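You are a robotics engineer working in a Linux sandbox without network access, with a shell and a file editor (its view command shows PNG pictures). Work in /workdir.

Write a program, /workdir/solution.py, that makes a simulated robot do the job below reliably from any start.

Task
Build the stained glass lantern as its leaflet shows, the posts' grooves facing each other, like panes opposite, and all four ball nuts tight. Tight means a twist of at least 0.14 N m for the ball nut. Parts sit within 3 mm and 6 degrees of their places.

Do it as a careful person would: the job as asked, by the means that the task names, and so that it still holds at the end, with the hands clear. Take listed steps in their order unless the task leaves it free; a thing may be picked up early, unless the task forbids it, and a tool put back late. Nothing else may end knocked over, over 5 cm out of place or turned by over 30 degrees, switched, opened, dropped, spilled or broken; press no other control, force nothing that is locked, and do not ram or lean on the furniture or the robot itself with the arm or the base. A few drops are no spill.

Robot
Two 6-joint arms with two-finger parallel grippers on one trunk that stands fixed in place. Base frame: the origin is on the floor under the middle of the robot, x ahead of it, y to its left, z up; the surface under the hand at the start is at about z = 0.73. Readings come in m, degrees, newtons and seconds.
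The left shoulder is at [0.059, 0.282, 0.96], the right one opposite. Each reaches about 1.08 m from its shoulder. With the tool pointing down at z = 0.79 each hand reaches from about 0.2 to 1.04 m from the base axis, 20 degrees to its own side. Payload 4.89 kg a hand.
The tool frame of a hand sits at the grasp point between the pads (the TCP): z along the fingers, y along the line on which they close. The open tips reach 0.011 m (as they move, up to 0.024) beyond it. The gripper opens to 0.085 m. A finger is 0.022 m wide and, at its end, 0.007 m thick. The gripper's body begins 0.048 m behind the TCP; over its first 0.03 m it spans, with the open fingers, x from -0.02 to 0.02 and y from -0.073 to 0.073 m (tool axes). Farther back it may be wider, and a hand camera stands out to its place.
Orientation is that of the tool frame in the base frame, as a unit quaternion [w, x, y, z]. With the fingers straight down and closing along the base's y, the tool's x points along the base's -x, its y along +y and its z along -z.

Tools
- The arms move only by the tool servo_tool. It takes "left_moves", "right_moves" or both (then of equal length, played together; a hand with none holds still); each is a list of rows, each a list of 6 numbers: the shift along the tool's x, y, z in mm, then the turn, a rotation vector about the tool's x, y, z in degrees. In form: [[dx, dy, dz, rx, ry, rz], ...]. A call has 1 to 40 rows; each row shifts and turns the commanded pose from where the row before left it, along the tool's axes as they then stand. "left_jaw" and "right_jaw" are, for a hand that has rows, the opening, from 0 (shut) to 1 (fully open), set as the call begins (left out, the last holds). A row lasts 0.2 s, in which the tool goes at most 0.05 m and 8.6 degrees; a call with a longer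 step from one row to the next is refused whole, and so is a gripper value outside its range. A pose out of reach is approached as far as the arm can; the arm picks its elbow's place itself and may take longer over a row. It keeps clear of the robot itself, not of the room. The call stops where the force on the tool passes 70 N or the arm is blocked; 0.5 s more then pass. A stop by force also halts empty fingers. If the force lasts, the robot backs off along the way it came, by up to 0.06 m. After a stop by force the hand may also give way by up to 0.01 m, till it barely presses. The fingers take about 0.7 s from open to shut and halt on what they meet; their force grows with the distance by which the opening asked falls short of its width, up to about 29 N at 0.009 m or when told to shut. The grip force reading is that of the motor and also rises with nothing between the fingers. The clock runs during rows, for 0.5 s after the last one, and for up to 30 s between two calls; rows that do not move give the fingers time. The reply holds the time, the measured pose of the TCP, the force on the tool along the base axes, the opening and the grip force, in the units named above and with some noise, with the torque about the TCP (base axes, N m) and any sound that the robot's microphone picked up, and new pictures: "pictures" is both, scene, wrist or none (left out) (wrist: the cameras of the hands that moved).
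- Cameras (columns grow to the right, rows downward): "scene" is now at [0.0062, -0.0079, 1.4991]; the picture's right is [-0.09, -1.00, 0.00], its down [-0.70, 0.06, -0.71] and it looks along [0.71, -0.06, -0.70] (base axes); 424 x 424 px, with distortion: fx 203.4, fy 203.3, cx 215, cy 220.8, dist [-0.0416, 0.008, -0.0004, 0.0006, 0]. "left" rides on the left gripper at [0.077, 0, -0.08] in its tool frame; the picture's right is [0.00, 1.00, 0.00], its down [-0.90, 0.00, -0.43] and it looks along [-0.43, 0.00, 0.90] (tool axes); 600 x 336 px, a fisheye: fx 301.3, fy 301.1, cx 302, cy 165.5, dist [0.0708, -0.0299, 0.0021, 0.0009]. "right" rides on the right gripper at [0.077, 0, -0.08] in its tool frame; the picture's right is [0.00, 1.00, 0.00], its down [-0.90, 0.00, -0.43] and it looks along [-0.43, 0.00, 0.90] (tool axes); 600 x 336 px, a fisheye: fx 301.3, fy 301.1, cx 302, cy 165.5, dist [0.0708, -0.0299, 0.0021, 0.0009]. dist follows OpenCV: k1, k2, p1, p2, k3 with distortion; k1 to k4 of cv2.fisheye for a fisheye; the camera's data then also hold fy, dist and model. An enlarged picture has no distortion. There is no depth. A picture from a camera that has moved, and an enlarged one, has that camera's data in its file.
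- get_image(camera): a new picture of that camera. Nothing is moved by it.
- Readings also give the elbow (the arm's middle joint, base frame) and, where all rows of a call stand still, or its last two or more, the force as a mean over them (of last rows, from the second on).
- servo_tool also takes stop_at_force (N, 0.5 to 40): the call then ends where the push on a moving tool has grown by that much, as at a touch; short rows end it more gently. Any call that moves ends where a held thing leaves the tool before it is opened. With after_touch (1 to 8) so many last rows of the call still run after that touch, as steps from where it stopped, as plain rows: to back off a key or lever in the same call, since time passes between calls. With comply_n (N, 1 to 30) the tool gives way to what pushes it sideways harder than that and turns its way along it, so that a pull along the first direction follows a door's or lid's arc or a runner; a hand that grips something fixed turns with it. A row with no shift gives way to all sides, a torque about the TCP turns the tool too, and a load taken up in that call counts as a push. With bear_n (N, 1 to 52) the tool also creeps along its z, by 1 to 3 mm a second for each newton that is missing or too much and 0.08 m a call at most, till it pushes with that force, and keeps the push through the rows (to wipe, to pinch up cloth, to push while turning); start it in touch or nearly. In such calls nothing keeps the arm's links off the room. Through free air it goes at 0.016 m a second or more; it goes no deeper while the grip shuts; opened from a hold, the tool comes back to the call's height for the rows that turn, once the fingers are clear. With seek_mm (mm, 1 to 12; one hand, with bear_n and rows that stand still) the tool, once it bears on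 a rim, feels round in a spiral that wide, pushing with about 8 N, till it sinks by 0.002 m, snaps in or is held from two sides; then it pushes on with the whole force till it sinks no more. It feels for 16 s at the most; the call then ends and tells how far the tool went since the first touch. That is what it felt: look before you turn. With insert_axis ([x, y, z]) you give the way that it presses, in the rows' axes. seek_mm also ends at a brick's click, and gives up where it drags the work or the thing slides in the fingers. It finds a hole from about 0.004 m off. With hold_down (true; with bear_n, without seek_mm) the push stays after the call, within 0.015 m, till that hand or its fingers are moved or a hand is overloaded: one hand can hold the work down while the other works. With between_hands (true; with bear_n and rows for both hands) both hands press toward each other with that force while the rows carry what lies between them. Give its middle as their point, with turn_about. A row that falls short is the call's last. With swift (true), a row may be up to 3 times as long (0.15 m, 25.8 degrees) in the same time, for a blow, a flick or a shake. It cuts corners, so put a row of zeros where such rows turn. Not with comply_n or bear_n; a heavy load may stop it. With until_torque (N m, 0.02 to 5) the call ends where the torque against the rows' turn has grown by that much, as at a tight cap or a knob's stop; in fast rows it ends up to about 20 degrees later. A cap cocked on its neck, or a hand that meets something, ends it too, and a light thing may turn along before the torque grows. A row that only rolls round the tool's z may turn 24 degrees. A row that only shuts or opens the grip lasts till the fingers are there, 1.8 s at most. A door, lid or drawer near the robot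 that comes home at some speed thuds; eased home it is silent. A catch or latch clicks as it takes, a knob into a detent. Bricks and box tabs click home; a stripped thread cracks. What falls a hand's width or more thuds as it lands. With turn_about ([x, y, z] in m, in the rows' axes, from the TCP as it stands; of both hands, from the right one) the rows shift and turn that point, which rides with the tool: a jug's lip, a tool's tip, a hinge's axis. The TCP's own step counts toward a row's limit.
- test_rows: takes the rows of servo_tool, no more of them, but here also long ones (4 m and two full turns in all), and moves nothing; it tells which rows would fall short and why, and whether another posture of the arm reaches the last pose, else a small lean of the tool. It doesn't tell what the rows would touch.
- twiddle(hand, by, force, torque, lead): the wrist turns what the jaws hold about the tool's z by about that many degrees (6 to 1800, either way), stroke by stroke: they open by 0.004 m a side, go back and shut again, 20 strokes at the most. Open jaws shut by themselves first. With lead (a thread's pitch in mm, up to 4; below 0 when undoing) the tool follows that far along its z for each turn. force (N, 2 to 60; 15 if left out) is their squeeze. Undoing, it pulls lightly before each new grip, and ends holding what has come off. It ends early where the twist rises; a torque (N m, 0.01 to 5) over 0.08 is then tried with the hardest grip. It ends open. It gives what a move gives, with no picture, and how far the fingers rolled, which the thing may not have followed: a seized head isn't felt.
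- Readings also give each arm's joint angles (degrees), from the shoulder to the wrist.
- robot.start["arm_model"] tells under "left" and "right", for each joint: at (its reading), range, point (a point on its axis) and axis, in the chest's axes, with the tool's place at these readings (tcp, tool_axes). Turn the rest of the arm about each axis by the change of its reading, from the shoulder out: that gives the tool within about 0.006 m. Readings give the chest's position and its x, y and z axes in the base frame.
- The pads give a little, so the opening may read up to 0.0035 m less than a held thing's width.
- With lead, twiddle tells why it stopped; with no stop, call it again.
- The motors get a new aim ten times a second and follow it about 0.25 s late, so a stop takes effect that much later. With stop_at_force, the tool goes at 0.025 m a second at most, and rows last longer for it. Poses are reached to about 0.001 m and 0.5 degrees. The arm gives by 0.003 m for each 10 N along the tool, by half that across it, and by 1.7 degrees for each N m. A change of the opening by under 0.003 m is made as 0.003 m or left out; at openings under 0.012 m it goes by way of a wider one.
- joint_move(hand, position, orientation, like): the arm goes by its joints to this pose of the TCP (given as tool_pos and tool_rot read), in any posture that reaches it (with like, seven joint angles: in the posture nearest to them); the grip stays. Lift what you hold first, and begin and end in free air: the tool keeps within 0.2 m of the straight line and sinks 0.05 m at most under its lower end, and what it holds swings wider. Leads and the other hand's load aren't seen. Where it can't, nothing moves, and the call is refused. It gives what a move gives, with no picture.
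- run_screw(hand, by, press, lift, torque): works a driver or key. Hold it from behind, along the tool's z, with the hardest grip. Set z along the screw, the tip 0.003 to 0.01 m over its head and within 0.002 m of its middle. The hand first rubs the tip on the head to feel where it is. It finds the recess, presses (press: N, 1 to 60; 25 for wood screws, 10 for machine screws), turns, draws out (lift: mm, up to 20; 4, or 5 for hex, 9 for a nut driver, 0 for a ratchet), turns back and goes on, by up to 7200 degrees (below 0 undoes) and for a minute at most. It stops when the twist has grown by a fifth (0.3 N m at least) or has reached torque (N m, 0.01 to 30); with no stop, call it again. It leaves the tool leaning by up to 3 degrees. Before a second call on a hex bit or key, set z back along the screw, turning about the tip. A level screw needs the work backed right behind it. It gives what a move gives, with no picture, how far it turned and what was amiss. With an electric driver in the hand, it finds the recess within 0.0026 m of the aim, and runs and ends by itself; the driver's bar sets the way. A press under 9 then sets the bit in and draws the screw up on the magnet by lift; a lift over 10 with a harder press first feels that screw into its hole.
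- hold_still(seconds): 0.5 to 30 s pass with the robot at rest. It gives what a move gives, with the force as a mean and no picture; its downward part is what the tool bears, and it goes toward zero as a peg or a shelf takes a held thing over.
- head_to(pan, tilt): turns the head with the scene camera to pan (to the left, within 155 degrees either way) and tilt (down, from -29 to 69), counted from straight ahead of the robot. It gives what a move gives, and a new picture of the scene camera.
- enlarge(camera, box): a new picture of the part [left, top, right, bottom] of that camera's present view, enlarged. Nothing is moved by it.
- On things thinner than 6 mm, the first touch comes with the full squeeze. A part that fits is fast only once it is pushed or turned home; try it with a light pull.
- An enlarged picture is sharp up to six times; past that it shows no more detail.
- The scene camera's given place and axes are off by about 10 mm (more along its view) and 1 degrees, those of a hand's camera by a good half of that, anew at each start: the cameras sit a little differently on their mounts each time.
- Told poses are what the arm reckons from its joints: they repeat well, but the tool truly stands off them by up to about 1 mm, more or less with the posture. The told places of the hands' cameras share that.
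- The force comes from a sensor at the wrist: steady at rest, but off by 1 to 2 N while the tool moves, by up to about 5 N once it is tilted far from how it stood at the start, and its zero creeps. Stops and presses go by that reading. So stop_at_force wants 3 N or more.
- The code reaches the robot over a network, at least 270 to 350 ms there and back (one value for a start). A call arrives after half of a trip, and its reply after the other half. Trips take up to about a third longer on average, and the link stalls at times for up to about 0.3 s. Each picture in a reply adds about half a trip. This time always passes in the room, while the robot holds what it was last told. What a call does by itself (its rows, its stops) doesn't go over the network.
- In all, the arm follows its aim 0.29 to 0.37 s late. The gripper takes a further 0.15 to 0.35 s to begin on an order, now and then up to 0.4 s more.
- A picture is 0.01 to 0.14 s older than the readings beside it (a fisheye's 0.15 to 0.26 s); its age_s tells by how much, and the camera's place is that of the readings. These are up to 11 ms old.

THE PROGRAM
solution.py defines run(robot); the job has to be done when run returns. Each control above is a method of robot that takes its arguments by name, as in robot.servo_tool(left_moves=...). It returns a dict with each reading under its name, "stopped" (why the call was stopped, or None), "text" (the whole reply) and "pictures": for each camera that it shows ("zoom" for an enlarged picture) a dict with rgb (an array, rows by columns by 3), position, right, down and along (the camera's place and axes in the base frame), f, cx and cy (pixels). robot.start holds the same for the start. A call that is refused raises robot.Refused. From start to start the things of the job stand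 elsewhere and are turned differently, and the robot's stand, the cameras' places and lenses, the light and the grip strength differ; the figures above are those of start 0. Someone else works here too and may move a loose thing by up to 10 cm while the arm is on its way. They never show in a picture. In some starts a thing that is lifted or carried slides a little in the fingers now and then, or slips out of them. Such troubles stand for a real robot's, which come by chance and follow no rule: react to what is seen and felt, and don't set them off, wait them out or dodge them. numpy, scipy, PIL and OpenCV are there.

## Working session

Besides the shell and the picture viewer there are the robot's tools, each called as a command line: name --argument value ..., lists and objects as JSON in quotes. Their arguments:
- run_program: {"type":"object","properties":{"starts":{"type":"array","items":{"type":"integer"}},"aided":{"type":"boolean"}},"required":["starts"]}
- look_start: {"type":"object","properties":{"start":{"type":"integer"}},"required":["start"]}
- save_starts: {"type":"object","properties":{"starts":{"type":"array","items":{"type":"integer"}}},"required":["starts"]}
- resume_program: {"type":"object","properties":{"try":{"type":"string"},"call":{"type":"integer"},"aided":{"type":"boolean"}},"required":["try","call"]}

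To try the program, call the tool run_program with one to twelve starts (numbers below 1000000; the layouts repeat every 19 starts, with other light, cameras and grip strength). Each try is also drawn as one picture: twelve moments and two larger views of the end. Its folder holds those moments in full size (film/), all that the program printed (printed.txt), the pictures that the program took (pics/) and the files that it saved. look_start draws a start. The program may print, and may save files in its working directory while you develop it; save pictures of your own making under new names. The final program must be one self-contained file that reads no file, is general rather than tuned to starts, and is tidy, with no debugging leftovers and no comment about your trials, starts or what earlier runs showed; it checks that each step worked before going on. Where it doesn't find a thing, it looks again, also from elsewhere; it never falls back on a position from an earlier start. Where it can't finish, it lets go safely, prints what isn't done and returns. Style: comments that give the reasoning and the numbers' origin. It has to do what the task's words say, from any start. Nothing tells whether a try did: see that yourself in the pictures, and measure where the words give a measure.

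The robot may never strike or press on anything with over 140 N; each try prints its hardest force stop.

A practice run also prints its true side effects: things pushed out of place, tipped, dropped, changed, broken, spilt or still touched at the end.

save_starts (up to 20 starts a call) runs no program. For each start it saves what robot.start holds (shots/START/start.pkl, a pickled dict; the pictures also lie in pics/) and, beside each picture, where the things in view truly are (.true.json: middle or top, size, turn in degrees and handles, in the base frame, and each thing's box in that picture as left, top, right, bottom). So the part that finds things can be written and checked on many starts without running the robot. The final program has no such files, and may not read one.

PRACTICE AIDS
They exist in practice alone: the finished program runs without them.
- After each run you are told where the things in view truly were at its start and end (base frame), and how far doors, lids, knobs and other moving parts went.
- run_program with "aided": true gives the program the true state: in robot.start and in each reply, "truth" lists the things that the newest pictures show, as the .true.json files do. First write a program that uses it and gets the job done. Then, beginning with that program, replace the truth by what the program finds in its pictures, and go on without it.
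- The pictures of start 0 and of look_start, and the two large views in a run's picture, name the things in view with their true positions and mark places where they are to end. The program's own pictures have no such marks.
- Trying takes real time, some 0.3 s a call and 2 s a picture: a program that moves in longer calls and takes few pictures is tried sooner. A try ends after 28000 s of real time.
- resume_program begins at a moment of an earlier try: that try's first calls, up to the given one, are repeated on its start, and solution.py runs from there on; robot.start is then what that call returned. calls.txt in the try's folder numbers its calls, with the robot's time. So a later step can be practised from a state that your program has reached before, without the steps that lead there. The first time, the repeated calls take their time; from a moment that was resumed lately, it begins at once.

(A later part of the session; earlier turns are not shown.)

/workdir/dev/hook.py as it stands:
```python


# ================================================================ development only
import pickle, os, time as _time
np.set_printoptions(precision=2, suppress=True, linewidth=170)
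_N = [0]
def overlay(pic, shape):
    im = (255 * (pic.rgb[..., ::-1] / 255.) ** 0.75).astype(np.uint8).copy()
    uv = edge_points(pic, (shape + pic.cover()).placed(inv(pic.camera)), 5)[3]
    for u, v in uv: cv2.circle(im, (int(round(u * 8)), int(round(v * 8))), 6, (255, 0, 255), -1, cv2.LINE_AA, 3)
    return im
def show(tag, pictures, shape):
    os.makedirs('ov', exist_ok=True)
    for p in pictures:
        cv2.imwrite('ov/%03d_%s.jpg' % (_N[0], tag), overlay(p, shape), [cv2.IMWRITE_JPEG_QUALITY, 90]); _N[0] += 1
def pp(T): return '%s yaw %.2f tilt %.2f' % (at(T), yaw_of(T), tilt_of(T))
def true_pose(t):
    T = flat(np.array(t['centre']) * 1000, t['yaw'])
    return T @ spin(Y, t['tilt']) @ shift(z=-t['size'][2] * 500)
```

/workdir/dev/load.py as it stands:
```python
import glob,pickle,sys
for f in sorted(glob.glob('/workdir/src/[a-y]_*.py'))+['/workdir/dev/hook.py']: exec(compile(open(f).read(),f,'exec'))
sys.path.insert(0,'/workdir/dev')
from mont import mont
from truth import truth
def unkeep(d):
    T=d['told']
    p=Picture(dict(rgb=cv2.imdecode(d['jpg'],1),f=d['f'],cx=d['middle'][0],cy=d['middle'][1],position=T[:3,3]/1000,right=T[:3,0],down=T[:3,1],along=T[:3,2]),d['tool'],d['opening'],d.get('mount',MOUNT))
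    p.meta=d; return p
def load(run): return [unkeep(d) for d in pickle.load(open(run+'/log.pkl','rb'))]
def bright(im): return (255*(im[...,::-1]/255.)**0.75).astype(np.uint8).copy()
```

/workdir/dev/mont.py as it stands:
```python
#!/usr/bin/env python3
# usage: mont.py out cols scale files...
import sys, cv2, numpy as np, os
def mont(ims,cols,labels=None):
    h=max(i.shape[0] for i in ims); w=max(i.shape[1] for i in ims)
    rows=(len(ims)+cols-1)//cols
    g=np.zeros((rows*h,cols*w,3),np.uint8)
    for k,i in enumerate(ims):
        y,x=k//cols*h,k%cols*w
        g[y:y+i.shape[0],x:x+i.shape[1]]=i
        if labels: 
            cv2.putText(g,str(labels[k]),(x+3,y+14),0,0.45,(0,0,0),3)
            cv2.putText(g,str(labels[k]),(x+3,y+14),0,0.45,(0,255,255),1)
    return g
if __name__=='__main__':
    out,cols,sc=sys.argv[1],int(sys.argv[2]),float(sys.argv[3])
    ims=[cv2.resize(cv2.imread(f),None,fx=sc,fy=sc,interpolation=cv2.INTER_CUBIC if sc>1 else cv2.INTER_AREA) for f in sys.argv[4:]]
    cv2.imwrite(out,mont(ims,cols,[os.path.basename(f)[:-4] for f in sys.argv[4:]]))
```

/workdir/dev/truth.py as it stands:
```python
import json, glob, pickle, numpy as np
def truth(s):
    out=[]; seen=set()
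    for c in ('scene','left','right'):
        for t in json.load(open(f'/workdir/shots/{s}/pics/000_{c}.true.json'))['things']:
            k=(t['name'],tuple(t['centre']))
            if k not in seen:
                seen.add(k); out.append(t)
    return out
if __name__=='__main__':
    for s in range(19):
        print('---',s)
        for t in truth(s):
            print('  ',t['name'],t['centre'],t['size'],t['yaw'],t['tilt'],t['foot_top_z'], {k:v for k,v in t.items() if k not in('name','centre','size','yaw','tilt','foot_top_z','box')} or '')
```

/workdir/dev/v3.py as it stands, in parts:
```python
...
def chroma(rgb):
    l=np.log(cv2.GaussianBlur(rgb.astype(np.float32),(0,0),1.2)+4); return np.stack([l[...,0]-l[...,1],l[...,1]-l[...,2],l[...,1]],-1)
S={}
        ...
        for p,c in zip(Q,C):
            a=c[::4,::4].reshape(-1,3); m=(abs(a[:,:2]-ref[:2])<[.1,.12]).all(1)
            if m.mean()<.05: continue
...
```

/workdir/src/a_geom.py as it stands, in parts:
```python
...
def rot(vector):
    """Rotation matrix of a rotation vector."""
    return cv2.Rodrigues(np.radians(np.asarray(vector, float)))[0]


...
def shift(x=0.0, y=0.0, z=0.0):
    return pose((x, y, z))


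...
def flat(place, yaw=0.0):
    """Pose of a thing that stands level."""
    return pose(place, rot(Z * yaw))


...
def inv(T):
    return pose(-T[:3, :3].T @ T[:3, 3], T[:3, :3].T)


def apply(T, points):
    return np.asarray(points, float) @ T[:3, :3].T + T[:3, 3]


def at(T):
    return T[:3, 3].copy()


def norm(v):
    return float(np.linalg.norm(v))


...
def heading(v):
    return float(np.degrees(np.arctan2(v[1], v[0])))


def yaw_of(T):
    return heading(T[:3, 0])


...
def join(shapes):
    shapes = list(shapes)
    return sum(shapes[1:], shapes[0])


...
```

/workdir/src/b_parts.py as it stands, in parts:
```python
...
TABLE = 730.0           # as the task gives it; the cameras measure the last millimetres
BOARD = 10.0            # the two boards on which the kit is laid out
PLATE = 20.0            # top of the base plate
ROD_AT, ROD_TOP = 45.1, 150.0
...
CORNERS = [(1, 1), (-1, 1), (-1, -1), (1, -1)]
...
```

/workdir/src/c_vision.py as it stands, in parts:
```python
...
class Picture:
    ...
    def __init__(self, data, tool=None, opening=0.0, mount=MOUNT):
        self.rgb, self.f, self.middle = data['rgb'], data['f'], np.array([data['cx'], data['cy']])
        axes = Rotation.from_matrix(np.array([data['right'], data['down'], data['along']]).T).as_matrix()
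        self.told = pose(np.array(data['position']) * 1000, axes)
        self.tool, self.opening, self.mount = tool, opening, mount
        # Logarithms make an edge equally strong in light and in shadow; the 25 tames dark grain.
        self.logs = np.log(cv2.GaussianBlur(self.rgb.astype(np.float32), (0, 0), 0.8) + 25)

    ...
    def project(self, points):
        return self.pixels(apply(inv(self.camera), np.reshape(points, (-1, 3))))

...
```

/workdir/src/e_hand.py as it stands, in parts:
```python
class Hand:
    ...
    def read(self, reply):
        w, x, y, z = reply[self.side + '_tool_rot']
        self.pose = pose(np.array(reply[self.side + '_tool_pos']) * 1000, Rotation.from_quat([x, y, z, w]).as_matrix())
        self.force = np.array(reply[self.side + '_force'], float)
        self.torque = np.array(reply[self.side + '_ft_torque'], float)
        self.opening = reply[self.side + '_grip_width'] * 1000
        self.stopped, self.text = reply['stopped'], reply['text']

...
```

```bash
cd /workdir; cat > src/f_survey.py <<'EOF'


# ---------------------------------------------------------------- finding things by their colour

def tints(rgb):
    """Per pixel: log red/green, log green/blue and log green. Shade changes only the last."""
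    logs = np.log(cv2.GaussianBlur(rgb.astype(np.float32), (0, 0), 1.2) + 4)
    return np.dstack([logs[..., 0] - logs[..., 1], logs[..., 1] - logs[..., 2], logs[..., 1]])


def table_tint(pictures):
    """The table's colour as one camera sees it: it fills most of the pictures and is yellower than walls and floor."""
    pixels = np.vstack([tints(p.rgb)[::6, ::6, :2].reshape(-1, 2) for p in pictures])
    guess = np.median(pixels[pixels[:, 1] > np.percentile(pixels[:, 1], 45)], axis=0)
    return np.median(pixels[(np.abs(pixels - guess) < (0.1, 0.15)).all(1)], axis=0)


def against_table(picture):
    """The tints less those of the lit table in the same picture, which takes out cast and exposure."""
    out = tints(picture.rgb) - np.r_[picture.wood, 0].astype(np.float32)
    pixels = out[::4, ::4].reshape(-1, 3)
    wood = pixels[(np.abs(pixels[:, :2]) < (0.1, 0.15)).all(1), 2]
    wood = wood if len(wood) > 0.04 * len(pixels) else pixels[:, 2] - 0.5       # else paper or wall fills it
    out[..., 2] -= np.median(wood[wood > np.percentile(wood, 80) - 0.3])
    return out


def ramp(value, zero, one):
    return np.clip((value - zero) / (one - zero), 0, 1)


# How much a pixel looks like each material. Measured tints: brass (0.1, 2.0, -0.3), in a highlight
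# (0.1, 0.5, 0.6); roof (-1.0, 1.8, 0); base (-0.3, -0.5, -1.0); posts and frame (0.17, 0.45, -0.2);
# wax and paper (-0.16, -0.33, 0.6); boards (0.05, 0.05, -0.6).
MATERIALS = {
    'brass': lambda a, b, l: ramp(a, -0.45, -0.25) * np.maximum(ramp(b, 0.8, 1.2), ramp(b, 0.1, 0.25) * ramp(l, 0.3, 0.45)),
    'green': lambda a, b, l: ramp(a, -0.25, -0.5) * ramp(b, 0, 0.3),
    'navy': lambda a, b, l: ramp(a, -0.08, -0.18) * ramp(b, -0.2, -0.35) * ramp(l, -0.3, -0.6),
    'beech': lambda a, b, l: ramp(a, 0.06, 0.12) * ramp(b, 0.15, 0.28) * ramp(b, 1.35, 1.05),
    'white': lambda a, b, l: ramp(b, -0.1, -0.22) * ramp(l, 0, 0.25),
    'board': lambda a, b, l: ramp(l, -0.25, -0.45) * ramp(b, -0.25, -0.12),
    'wood': lambda a, b, l: ramp(b, -0.26, -0.18),
    'bare': lambda a, b, l: ramp(np.abs(a), 0.14, 0.1) * ramp(np.abs(b), 0.24, 0.18) * ramp(l, -0.5, -0.4),
    'glass': lambda a, b, l: np.maximum(ramp(np.abs(a), 0.3, 0.5), ramp(b, 1.1, 1.5)),
}


class Overview:
    """Pictures of the table, laid out flat as maps. Rows run along x and columns along y."""
    STEP = 2.0

    def __init__(self, pictures, area=(150, 1200, -760, 460)):
        self.pictures, self.tints = pictures, [against_table(p) for p in pictures]
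        self.xs, self.ys = np.arange(area[0], area[1], self.STEP), np.arange(area[2], area[3], self.STEP)
        self.grid = np.stack(np.meshgrid(self.xs, self.ys, indexing='ij'), -1)
        self.free = [np.ones(p.rgb.shape[:2], np.uint8) for p in pictures]

    def hide(self, boxes, margin=3.0):
        """Takes no more notice of what these boxes cover in the pictures."""
        for T, half in boxes:
            corners = apply(T, (half + margin) * [(x, y, z) for x, y in CORNERS for z in (-1, 1)])
            for picture, free in zip(self.pictures, self.free):
                if (apply(inv(picture.camera), corners)[:, 2] > 10).all():
                    cv2.fillConvexPoly(free, cv2.convexHull(picture.project(corners).astype(np.int32)), 0)

    def layer(self, material, height):
        """Map of a material at a height over the table, each spot from the picture that looks
        straightest down on it; and where any picture shows it."""
        points = np.dstack([self.grid, np.full(self.grid.shape[:2], TABLE + height)]).reshape(-1, 3)
        out, nearest = np.zeros(self.grid.shape[:2], np.float32), np.full(self.grid.shape[:2], np.inf)
        for picture, tint, free in zip(self.pictures, self.tints, self.free):
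            u, v = picture.project(points).T.reshape(2, *out.shape).astype(np.float32)
            away = np.linalg.norm(self.grid - at(picture.camera)[:2], axis=2)
            use = (cv2.remap(free, u, v, cv2.INTER_NEAREST) > 0) & (away < nearest)
            share = cv2.blur(MATERIALS[material](*cv2.split(tint)), (3, 3))
            out[use], nearest[use] = cv2.remap(share, u, v, cv2.INTER_LINEAR)[use], away[use]
        return out, np.isfinite(nearest)

    def spots(self, material, heights, pattern, size, yaws=(0,), least=0.45):
        """(score, x, y, yaw) of the places where a pattern fits best. pattern(x, y) gives where the
        material has to be and where it must not be; the score is the difference of the two shares."""
        image = np.mean([self.layer(material, h)[0] for h in heights], axis=0)
        span = np.arange(-(size // self.STEP), size // self.STEP + 1) * self.STEP
        local = np.stack(np.meshgrid(span, span, indexing='ij'), -1)
        scores = []
        for yaw in yaws:
            inside, outside = pattern(*np.moveaxis(local @ rot(Z * yaw)[:2, :2], -1, 0))
            kernel = (inside / inside.sum() - outside / outside.sum()).astype(np.float32)
            scores.append(cv2.filter2D(image, -1, kernel, borderType=cv2.BORDER_CONSTANT))
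        best, found = cv2.GaussianBlur(np.max(scores, axis=0), (0, 0), 0.7), []
        while best.max() > least:
            i, j = np.unravel_index(best.argmax(), best.shape)
            found.append((float(best[i, j]), *self.grid[i, j], yaws[np.argmax([s[i, j] for s in scores])]))
            best[np.linalg.norm(self.grid - self.grid[i, j], axis=2) < 0.8 * size] = 0
        return found


def discs(inner, gap, outer):
    return lambda x, y: (np.hypot(x, y) < inner, (np.hypot(x, y) > gap) & (np.hypot(x, y) < outer))


def squares(hole, half, rim, longer=0.0):
    def pattern(x, y):
        m = np.maximum(np.abs(x) - longer, np.abs(y))
        return (m > hole + 2) & (m < half - 2), (m < hole - 2) | ((m > half + 3) & (m < half + rim))
    return pattern


# For each kind of part: material, heights, pattern, the pattern's radius, the turns to try.
LOOKS = {
    'base': ('navy', [16], squares(-9, 66, 20), 120, range(0, 90, 5)),
    'frame': ('beech', [29], squares(31, 59, 14), 102, range(0, 90, 5)),
    'tray': ('board', [BOARD], squares(-99, 104.5, 16, 30.5), 194, range(0, 180, 3)),
    'roof': ('green', [22], squares(-9, 32, 14), 64, range(0, 90, 8)),
    'light': ('white', [18], discs(16, 27, 36), 36),
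    'dish': ('brass', [12], discs(21, 28, 36), 36),
    'nut': ('brass', [13], discs(9, 17, 24), 24),
    'post': ('beech', [20, 45, 70, 95, 116], discs(9, 17, 26), 26),
}


def room_limits(overview):
    """The table's front, back and right edge, and the foot line of the leaflet (or None)."""
    wood, seen = overview.layer('wood', 0)
    top = cv2.morphologyEx((wood > 0.5).astype(np.uint8), cv2.MORPH_OPEN, np.ones((21, 21), np.uint8))
    xs, ys = overview.xs[top.sum(1) > 60], overview.ys[top.sum(0) > 100]
    front, back, right = xs.min(), xs.max(), ys.min()
    # The leaflet is the big sheet of paper on the table; its printed pictures are holes in it.
    paper = (seen & (wood < 0.5) & (overview.layer('navy', 0)[0] < 0.5)).astype(np.uint8)
    paper[(overview.xs < front + 250) | (overview.xs > back - 8)] = 0
    paper[:, (overview.ys < right + 60)] = 0
    paper = cv2.morphologyEx(cv2.morphologyEx(paper, cv2.MORPH_OPEN, np.ones((4, 4), np.uint8)), cv2.MORPH_CLOSE,
                             np.ones((5, 5), np.uint8))
    count, labels, stats, _ = cv2.connectedComponentsWithStats(paper)
    sheets = []
    for k in range(1, count):
        cells = overview.grid[labels == k]
        if stats[k, cv2.CC_STAT_AREA] * overview.STEP ** 2 > 9000 and np.ptp(cells[:, 1]) > 200:
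            hull = cv2.convexHull(cells.astype(np.float32))[:, 0]
            # Its foot is the longest side of its outline that faces the robot.
            a, b = max(zip(hull, np.roll(hull, -1, axis=0)),
                       key=lambda e: (e[0][1] - e[1][1]) * (abs(e[0][0] - e[1][0]) < 0.6 * abs(e[0][1] - e[1][1])))
            T = flat((*(a + b) / 2, TABLE), heading(a - b) - 90)
            local = apply(inv(T), np.c_[cells, np.zeros(len(cells))])
            across = local[local[:, 0] < 25, 1]
            sheets.append((T @ shift(y=(across.max() + across.min()) / 2), np.ptp(across) / 2))
    return front, back, right, sheets
EOF
python3 - <<'EOF'
p='/workdir/src/c_vision.py'; s=open(p).read()
s=s.replace("self.tool, self.opening, self.mount = tool, opening, mount\n","self.tool, self.opening, self.mount, self.wood = tool, opening, mount, None\n")
open(p,'w').write(s)
EOF
cat > dev/v4.py <<'EOF'
exec(open('/workdir/dev/load.py').read())
runs=sorted(glob.glob('runs/00[89]_start*'),key=lambda r:int(r.split('start')[1]))
ims=[]
for r in runs:
    s=int(r.split('start')[1]); P=load(r); T=truth(s); t0=_time.time()
    for side in('right','left'):
        Q=[p for p in P if p.meta['side']==side]; w=table_tint(Q)
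        for p in Q: p.wood=w
    O=Overview(P); f,b,rt,sh=room_limits(O); o=[]
    for k,v in LOOKS.items():
        Oh=Overview([p for p in P if p.meta['side']==('left' if k=='post' else 'right')])
        F=Oh.spots(*v); tr=[np.array(t['centre'][:2])*1000 for t in T if t['name'].split()[-1]==k]
        o.append(k+' '+' '.join('%.2f%s'%(x[0],'' if tr and min(norm(t-x[1:3]) for t in tr)<22 else '!') for x in F[:7]))
    print(s,f,b,rt,[(at(T_)[:2].round(),round(yaw_of(T_)),round(h)) for T_,h in sh],'%.0fs'%(_time.time()-t0)); print('    ',' | '.join(o))
EOF
python3 dev/v4.py
```

```text
1 150.0 1102.0 -600.0 [(array([870.,   0.]), -6, 215)] 4s
     base 0.79 | frame 0.49 | tray 0.65! | roof 0.71 | light 0.99 0.72! 0.64! 0.64! 0.63! 0.63! 0.61! | dish 1.00 | nut 0.94 0.93! 0.89 0.85 0.64! 0.63! 0.54! | post 0.67! 0.55! 0.53! 0.50! 0.46!
2 150.0 996.0 -690.0 [(array([ 770., -147.]), 1, 213)] 4s
     base 0.85 | frame 0.53 | tray 0.56! | roof 0.75 | light 0.98 0.76! 0.70! 0.66! 0.65! 0.65! 0.61! | dish 0.99 0.49! 0.48! | nut 0.94! 0.87 0.87 0.84 0.79! 0.77! 0.77! | post 0.73 0.73! 0.61! 0.47 0.46! 0.45
3 150.0 1160.0 -596.0 [(array([402., -38.]), 0, 496), (array([1054.,   29.]), 4, 212)] 5s
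     base 0.80 | frame  | tray 0.71! | roof 0.74 | light 0.89 0.77! 0.74! 0.63! 0.63! 0.61! 0.61! | dish 0.99 | nut 0.97 0.95 0.91! 0.90! 0.80 0.54! 0.54! | post 0.56! 0.50! 0.50! 0.48! 0.47!
4 150.0 1138.0 -634.0 [(array([850., -92.]), 1, 210)] 5s
     base 0.78 | frame 0.45 | tray 0.71! | roof 0.73 | light 1.00 0.68! 0.64! 0.63! 0.63! 0.61! 0.60! | dish 1.00 | nut 0.94 0.93! 0.90 0.88 0.77! 0.67! 0.66! | post 0.60 0.58! 0.55! 0.53! 0.51 0.49! 0.46!
6 184.0 1134.0 -660.0 [(array([844., -94.]), -3, 210)] 4s
     base 0.79 | frame 0.47 | tray 0.58! | roof 0.68 | light 0.99 0.76! 0.74! 0.67! 0.66! 0.64! 0.61! | dish 0.99 0.49! | nut 0.95 0.92! 0.87 0.87 0.87! 0.74! 0.65! | post 0.60 0.59! 0.58! 0.56! 0.52! 0.46! 0.46!
7 150.0 1056.0 -646.0 [(array([ 810., -154.]), -2, 209)] 4s
     base 0.79 | frame  | tray 0.57! | roof 0.76 | light 1.00 0.70! 0.70! 0.66! 0.66! 0.65! 0.65! | dish 0.96 0.54! 0.50! | nut 0.95 0.95! 0.92 0.90 0.73! 0.70! 0.62! | post 0.65 0.58! 0.58! 0.54! 0.51! 0.49! 0.49!
9 150.0 1002.0 -588.0 [(array([769., -77.]), -3, 209)] 4s
     base 0.80 | frame  | tray 0.50! | roof 0.74 | light 0.99 0.73! 0.68! 0.68! 0.64! 0.62! 0.61! | dish 1.00 | nut 0.93! 0.90 0.90 0.89 0.78! 0.72! 0.53! | post 0.64! 0.54! 0.51! 0.50! 0.50! 0.49! 0.47!
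12 150.0 994.0 -700.0 [(array([ 751., -191.]), 9, 214)] 4s
     base 0.85 | frame 0.47 | tray 0.52! | roof 0.73 | light 1.00 0.78! 0.67! 0.67! 0.65! 0.65! 0.60! | dish 1.00 0.67! 0.53! | nut 0.95 0.93 0.92! 0.83! 0.81! 0.80! 0.75 | post 0.54! 0.51! 0.49!
13 150.0 996.0 -584.0 [(array([764., -71.]), -3, 209)] 4s
     base 0.83 | frame 0.47 | tray 0.58! | roof 0.74 | light 1.00 0.77! 0.75! 0.68! 0.65! 0.62! 0.62! | dish 0.89 | nut 0.93 0.93 0.88! 0.86 0.85! 0.58! 0.57! | post 0.66! 0.61! 0.60 0.59! 0.59! 0.58! 0.55!
15 170.0 1160.0 -584.0 [(array([960.,   4.]), 2, 215)] 4s
     base 0.79 | frame 0.51 | tray 0.71! | roof 0.73 | light 0.99 0.85! 0.75! 0.74! 0.70! 0.67! 0.66! | dish 1.00 | nut 0.91 0.90 0.86 0.83! 0.82! 0.80! 0.53! | post 0.69 0.57! 0.54! 0.53! 0.52! 0.47!
17 150.0 1034.0 -590.0 [(array([760.,  50.]), 0, 218), (array([ 993., -352.]), -1, 176)] 4s
     base 0.79 | frame 0.54 | tray 0.53! | roof 0.72 | light 0.99 0.74! 0.64! 0.64! 0.63! 0.62! 0.59! | dish 0.83 | nut 0.93 0.93 0.89! 0.89! 0.84 0.60! 0.54! | post 0.68 0.58! 0.56!
18 150.0 1004.0 -602.0 [(array([778., -62.]), -3, 210)] 4s
     base 0.80 | frame  | tray 0.57! | roof 0.71 | light 1.00 0.83! 0.78! 0.65! 0.64! 0.63! 0.62! | dish 0.90 | nut 0.96! 0.84 0.83 0.81! 0.77 0.64! 0.58! | post 0.49! 0.48! 0.48! 0.47! 0.47! 0.46
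```

```bash
cd /workdir; cat > dev/v5.py <<'EOF'
exec(open('/workdir/dev/load.py').read())
ims=[]
for r,side,idx in (('runs/008_start3','right',(0,)),('runs/009_start18','left',(3,5)),('runs/008_start3','left',(5,))):
    P=[p for p in load(r) if p.meta['side']==side]; w=table_tint(P)
    for p in P: p.wood=w
    for i in idx:
        p=P[i]; t=against_table(p)
        ims+=[cv2.resize(x,None,fx=.55,fy=.55,interpolation=cv2.INTER_AREA) for x in (bright(p.rgb),cv2.applyColorMap(np.clip(128+t[...,0]*500,0,255).astype(np.uint8),cv2.COLORMAP_JET),cv2.applyColorMap(np.clip(128+t[...,1]*128,0,255).astype(np.uint8),cv2.COLORMAP_JET))]
cv2.imwrite('/workdir/view/a.png',mont([ims[3*k+j] for j in range(3) for k in range(4)],4))
EOF
python3 dev/v5.py
```

```text
(no output)
```

View /workdir/view/a.png

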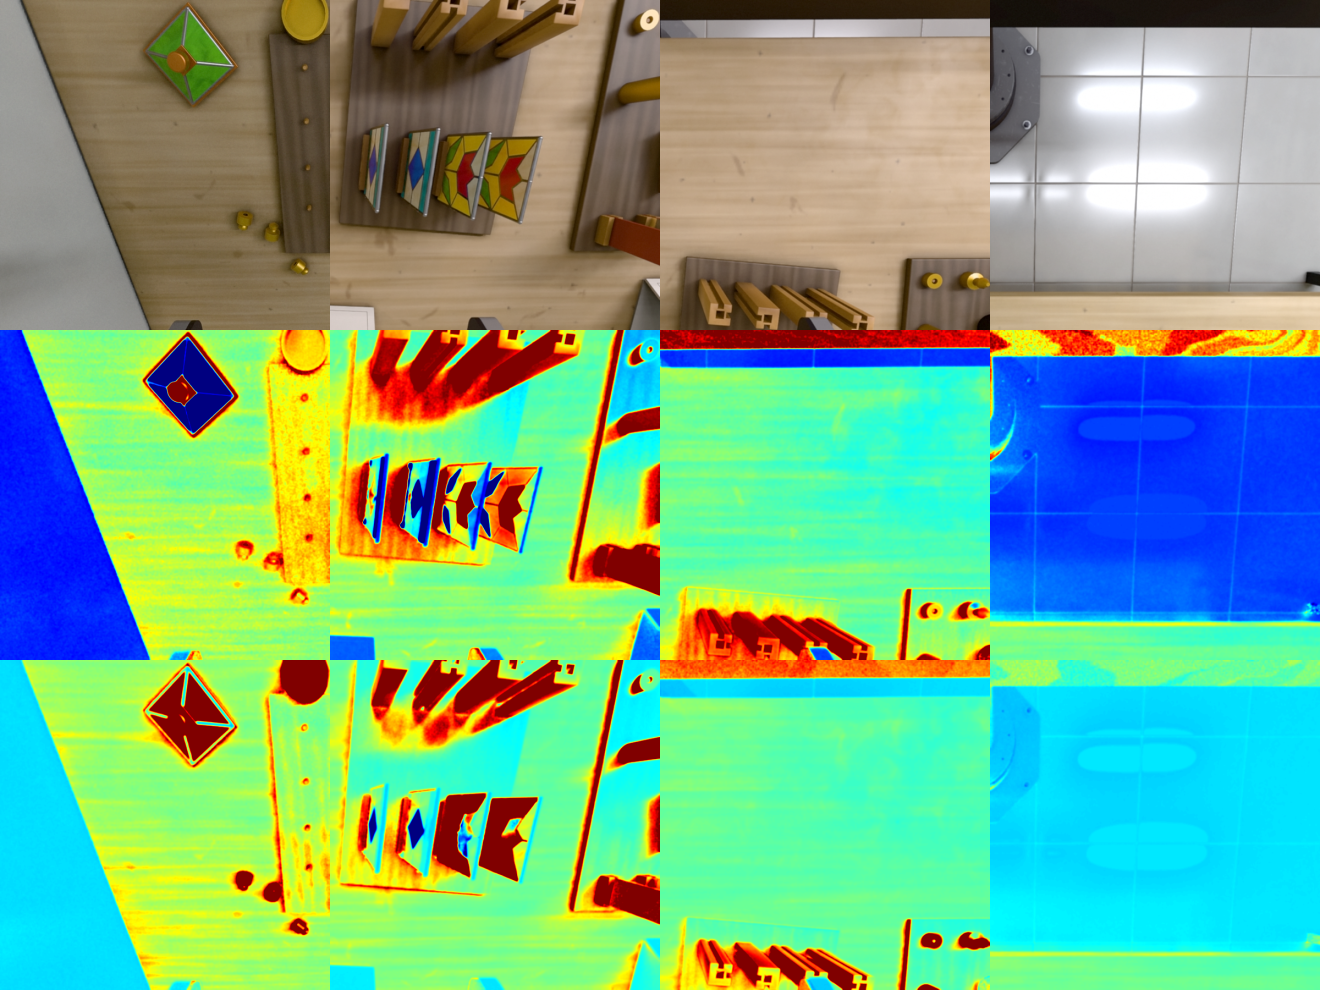

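```bash
cd /workdir; sed -i 's/(0, 0), 1.2) + 4)/(0, 0), 1.2) + 45)/' src/f_survey.py; sed -i 's/(0,0),1.2)+4)/(0,0),1.2)+45)/; s/<\[.1,.12\]/<[.07,.09]/; s/,80)-.3/,80)-.22/' dev/v3.py; python3 dev/v3.py; sed -i 's/t\[...,0\]\*500/t[...,0]*640/; s/t\[...,1\]\*128/t[...,1]*200/; s/,(.runs\/008_start3.,.left.,(5,))/,("runs\/009_start17","right",(3,))/' dev/v5.py; python3 dev/v5.py
```

```text
tabletile  144 [-0.02 -0.01 -0.    0.    0.01] [-0.06 -0.06 -0.01  0.02  0.05] [0. 0. 0. 0. 0.]
tray       12 [-0.   -0.    0.    0.01  0.01] [-0.05 -0.04 -0.02 -0.01  0.  ] [-0.39 -0.38 -0.35 -0.31 -0.3 ]
dish       14 [0.04 0.04 0.06 0.08 0.08] [0.38 0.44 0.68 0.79 0.82] [-0.21 -0.21 -0.06  0.37  0.39]
dish_lo    19 [0.04 0.05 0.06 0.08 0.08] [0.32 0.42 0.74 0.84 0.85] [-0.23 -0.19 -0.02  0.38  0.41]
nut        61 [0.05 0.05 0.07 0.09 0.11] [0.52 0.53 0.61 0.67 0.73] [-0.36 -0.34 -0.22 -0.13 -0.1 ]
base       22 [-0.24 -0.24 -0.21 -0.18 -0.18] [-0.35 -0.34 -0.31 -0.28 -0.27] [-0.67 -0.66 -0.62 -0.58 -0.57]
frame      12 [0.11 0.11 0.12 0.13 0.13] [0.18 0.19 0.23 0.26 0.26] [-0.27 -0.26 -0.19 -0.14 -0.14]
roof       19 [-0.69 -0.68 -0.64 -0.61 -0.59] [0.68 0.69 0.75 0.84 0.85] [-0.15 -0.14 -0.02  0.11  0.12]
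light      15 [-0.13 -0.13 -0.12 -0.11 -0.11] [-0.26 -0.25 -0.2  -0.19 -0.18] [0.35 0.36 0.42 0.5  0.52]
post       36 [-0.01 -0.01  0.07  0.12  0.14] [-0.04 -0.03  0.04  0.24  0.25] [-0.36 -0.33 -0.05  0.1   0.12]
```

View /workdir/view/a.png

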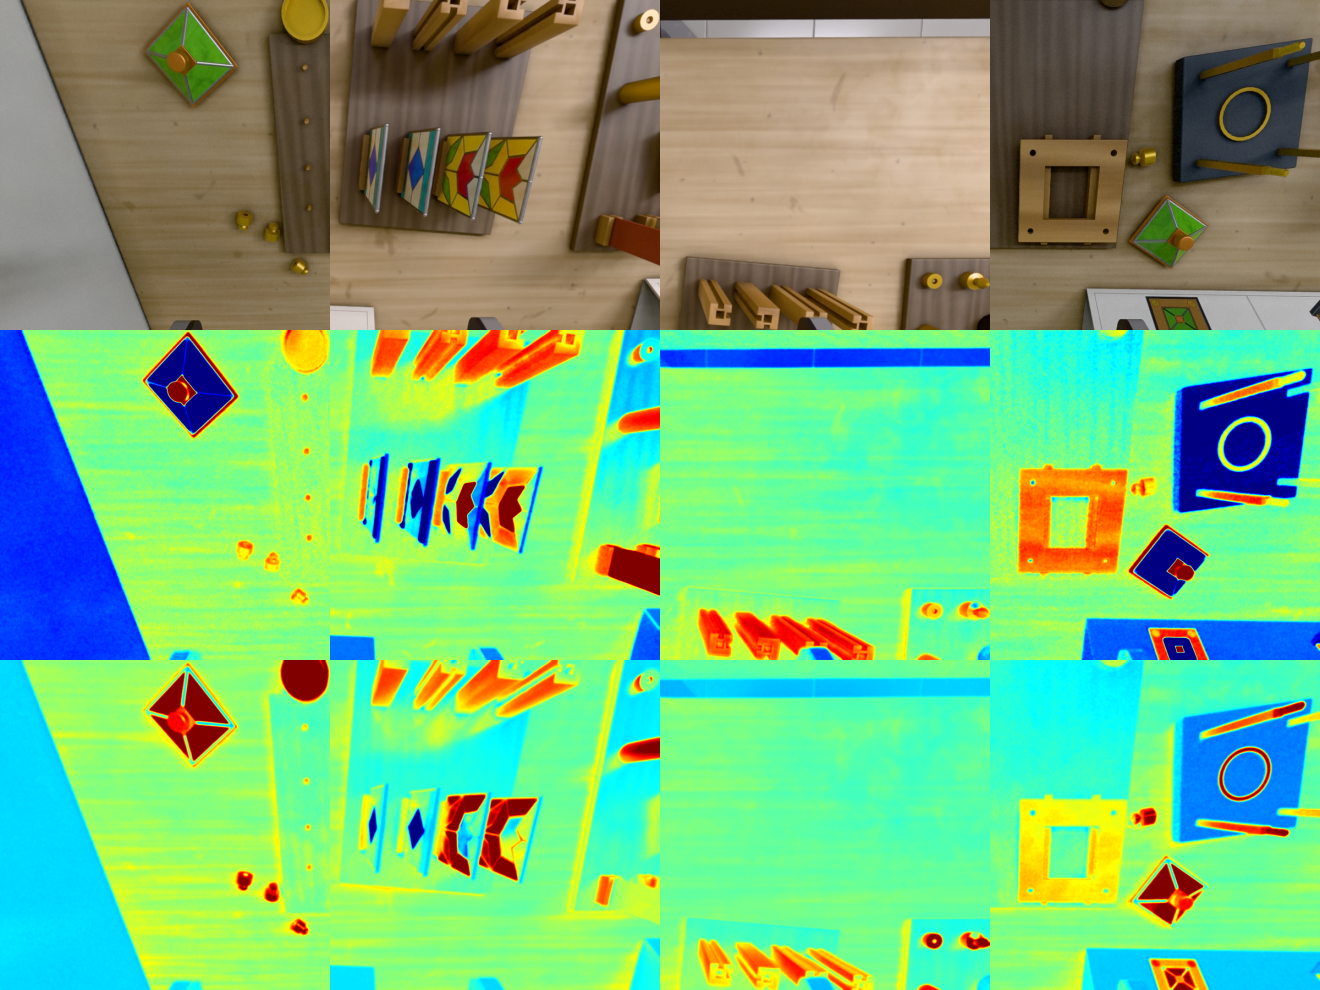

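```bash
cd /workdir; python3 - <<'EOF'
p='/workdir/src/f_survey.py'; s=open(p).read()
a=s.index('# How much a pixel'); b=s.index('class Overview')
s=s[:a]+'''# How much a pixel looks like each material. Measured against the table: brass (0.07, 0.6, -0.2), in a
# highlight (0.05, 0.35, 0.4); roof (-0.64, 0.75, 0); base (-0.21, -0.31, -0.6); posts and frame
# (0.12, 0.23, -0.2); wax and paper (-0.12, -0.2, 0.4); boards (0, -0.02, -0.35).
MATERIALS = {
    'brass': lambda a, b, l: ramp(a, -0.15, -0.05) * ramp(b, 0.15, 0.28) * ramp(b - 2.5 * a, 0.08, 0.2),
    'green': lambda a, b, l: ramp(a, -0.15, -0.35) * ramp(b, 0, 0.2),
    'navy': lambda a, b, l: ramp(a, -0.1, -0.16) * ramp(b, -0.15, -0.23) * ramp(l, -0.2, -0.4),
    'beech': lambda a, b, l: ramp(a, 0.04, 0.085) * ramp(b, 0.06, 0.14) * ramp(b - 2.5 * a, 0.25, 0.1),
    'white': lambda a, b, l: ramp(b, -0.08, -0.14) * ramp(l, 0, 0.2),
    'board': lambda a, b, l: ramp(l, -0.12, -0.25) * ramp(a, -0.14, -0.1),
    'wood': lambda a, b, l: ramp(a + b, -0.24, -0.18) * ramp(l, -0.85, -0.7),
    'bare': lambda a, b, l: ramp(np.abs(a), 0.08, 0.06) * ramp(np.abs(b), 0.18, 0.14) * ramp(l, -0.3, -0.24),
    'glass': lambda a, b, l: np.maximum(ramp(np.abs(a), 0.2, 0.3), ramp(b, 0.45, 0.6)),
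}


'''+s[b:]
s=s.replace('"""Per pixel: log red/green, log green/blue and log green. Shade changes only the last."""','''"""Per pixel: log red/green, log green/blue and log green. Shade changes only the last;
    the 45 makes up for the cameras' darkening of dark tones."""''')
s=s.replace("< (0.1, 0.15)).all(1)","< (0.06, 0.1)).all(1)").replace("np.percentile(wood, 80) - 0.3","np.percentile(wood, 80) - 0.2").replace("pixels[:, 2] - 0.5 ","pixels[:, 2] - 0.3 ")
s=s.replace('''# For each kind of part''','''def post_row(x, y):
    away = np.hypot(x, np.abs(np.abs(y) - PITCH) - PITCH / 2)
    return away < 9, (away > 16) & (away < 28)


# For each kind of part''')
s=s.replace("""    'post': (""","""    'rack': ('beech', [20, 45, 70, 95, 116], post_row, 96, range(-90, 90, 3)),
    'post': (""")
a=s.index('    """The table\'s front'); b=s.index('    paper = cv2.morph')
s=s[:a]+'''    """The table's back and right edge, where the walls are, and the foot line of each leaflet."""
    wood, seen = overview.layer('wood', 0)
    top = cv2.morphologyEx((wood > 0.5).astype(np.uint8), cv2.MORPH_OPEN, np.ones((9, 9), np.uint8))
    _, labels, stats, _ = cv2.connectedComponentsWithStats(top)
    top = labels == 1 + stats[1:, cv2.CC_STAT_AREA].argmax()
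    rows = top.sum(1) > 100
    right = np.median(overview.ys[top[rows].argmax(1)])
    back = np.median(overview.xs[::-1][top[::-1, (overview.ys > right + 20) & (overview.ys < right + 150)].argmax(0)])
    # A leaflet is a big sheet of paper on the table; its printed pictures are holes in it.
    paper = (seen & (wood < 0.5) & (overview.layer('navy', 0)[0] < 0.5)).astype(np.uint8)
    paper[(overview.xs < overview.xs[rows].min() + 250) | (overview.xs > back - 12)] = 0
    paper[:, (overview.ys < right + 60)] = 0
'''+s[b:]
s=s.replace("return front, back, right, sheets","return back, right, sheets")
open(p,'w').write(s)
p='/workdir/src/b_parts.py'; s=open(p).read()
s=s.replace("PLATE = 20.0 ","PITCH, ROWS = 44.0, 130.0       # on their board, posts and panes stand in two rows\nPLATE = 20.0 ")
open(p,'w').write(s)
p='/workdir/dev/v4.py'; s=open(p).read()
s=s.replace("f,b,rt,sh","b,rt,sh").replace("s,f,b","s,b").replace("k=='post'","k in('post','rack')").replace("F[:7]","F[:6 if k=='nut' else 2]")
s=s.replace("        o.append(","        if k=='rack': tr=[np.mean([np.array(t['centre'][:2])*1000 for t in T if 'post' in t['name']],0)]\n        o.append(")
open(p,'w').write(s)
EOF
python3 dev/v4.py
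```

```text
1 1096.0 -600.0 [(array([870.,   0.]), -6, 215)] 6s
     base 0.78 | frame 0.83 | tray 0.61! 0.49! | roof 0.71 | light 0.99 0.73! | dish 0.98 | nut 0.91 0.90 0.83! 0.80 0.66! 0.64! | rack 0.57 | post 0.72 0.59
2 990.0 -690.0 [(array([ 770., -147.]), 2, 213)] 6s
     base 0.85 | frame 0.88 | tray 0.55! | roof 0.75 | light 0.98 0.73! | dish 0.95 0.70! | nut 0.91! 0.89! 0.85 0.80 0.78 0.73! | rack 0.66 | post 0.71 0.67
3 1158.0 -594.0 [(array([1054.,   29.]), 4, 212)] 6s
     base 0.79 | frame 0.86 | tray 0.68! 0.52! | roof 0.74 | light 0.88 0.77! | dish 0.99 | nut 0.94! 0.94 0.93 0.82 0.54! 0.53! | rack 0.54 | post 0.62 0.58!
4 1096.0 -632.0 [(array([850., -92.]), 1, 210)] 6s
     base 0.79 | frame 0.82 | tray 0.65! 0.46! | roof 0.73 | light 1.00 0.68! | dish 1.00 | nut 0.89! 0.88 0.87 0.85! 0.83 0.71! | rack 0.64 | post 0.74 0.65
6 1090.0 -658.0 [(array([844., -94.]), -3, 210)] 6s
     base 0.78 | frame 0.84 | tray 0.54! 0.45! | roof 0.67 | light 1.00 0.74! | dish 1.00 | nut 0.91 0.88 0.81 0.80! 0.79! 0.69! | rack 0.55 | post 0.72 0.57
7 1044.0 -646.0 [(array([ 810., -154.]), -2, 209)] 6s
     base 0.79 | frame 0.87 | tray 0.56! | roof 0.76 | light 1.00 0.70! | dish 0.89 0.73! | nut 0.92! 0.91 0.81 0.80! 0.77 0.68! | rack 0.57 | post 0.69 0.62
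9 996.0 -586.0 [(array([769., -77.]), -3, 209)] 6s
     base 0.81 | frame 0.86 | tray 0.58! | roof 0.74 | light 0.99 0.73! | dish 0.99 | nut 0.88 0.86! 0.83! 0.82 0.81 0.60! | rack 0.58 | post 0.72 0.55
12 984.0 -696.0 [(array([ 751., -191.]), 9, 214)] 6s
     base 0.84 | frame 0.88 | tray 0.51! | roof 0.72 | light 1.00 0.71! | dish 0.99 0.79! | nut 0.95! 0.93 0.90! 0.90 0.87 0.74! | rack 0.67 | post 0.70 0.70
13 994.0 -582.0 [(array([764., -71.]), -3, 209)] 6s
     base 0.82 | frame 0.86 | tray 0.62! | roof 0.74 | light 1.00 0.77! | dish 0.96 | nut 0.89 0.84! 0.82 0.81 0.77! 0.66! | rack 0.65 | post 0.78 0.65
15 1148.0 -584.0 [(array([960.,   4.]), 2, 215)] 6s
     base 0.78 | frame 0.86 | tray 0.70! 0.54! | roof 0.72 | light 0.99 0.84! | dish 0.90 | nut 0.91 0.84 0.80 0.76! 0.57! 0.57! | rack 0.66 | post 0.74 0.68
17 988.0 -590.0 [(array([760.,  50.]), 0, 218)] 6s
     base 0.77 | frame 0.86 | tray 0.56! | roof 0.72 | light 0.99 0.74! | dish 0.86 | nut 0.94 0.84 0.80 0.77! 0.59! 0.57! | rack 0.66 | post 0.75 0.70
18 1004.0 -602.0 [(array([778., -62.]), -3, 210)] 6s
     base 0.79 | frame 0.86 | tray 0.55! | roof 0.70 | light 1.00 0.83! | dish 0.86 | nut 0.95! 0.88 0.82 0.81! 0.71 0.63! | rack 0.54 | post 0.72 0.54
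```

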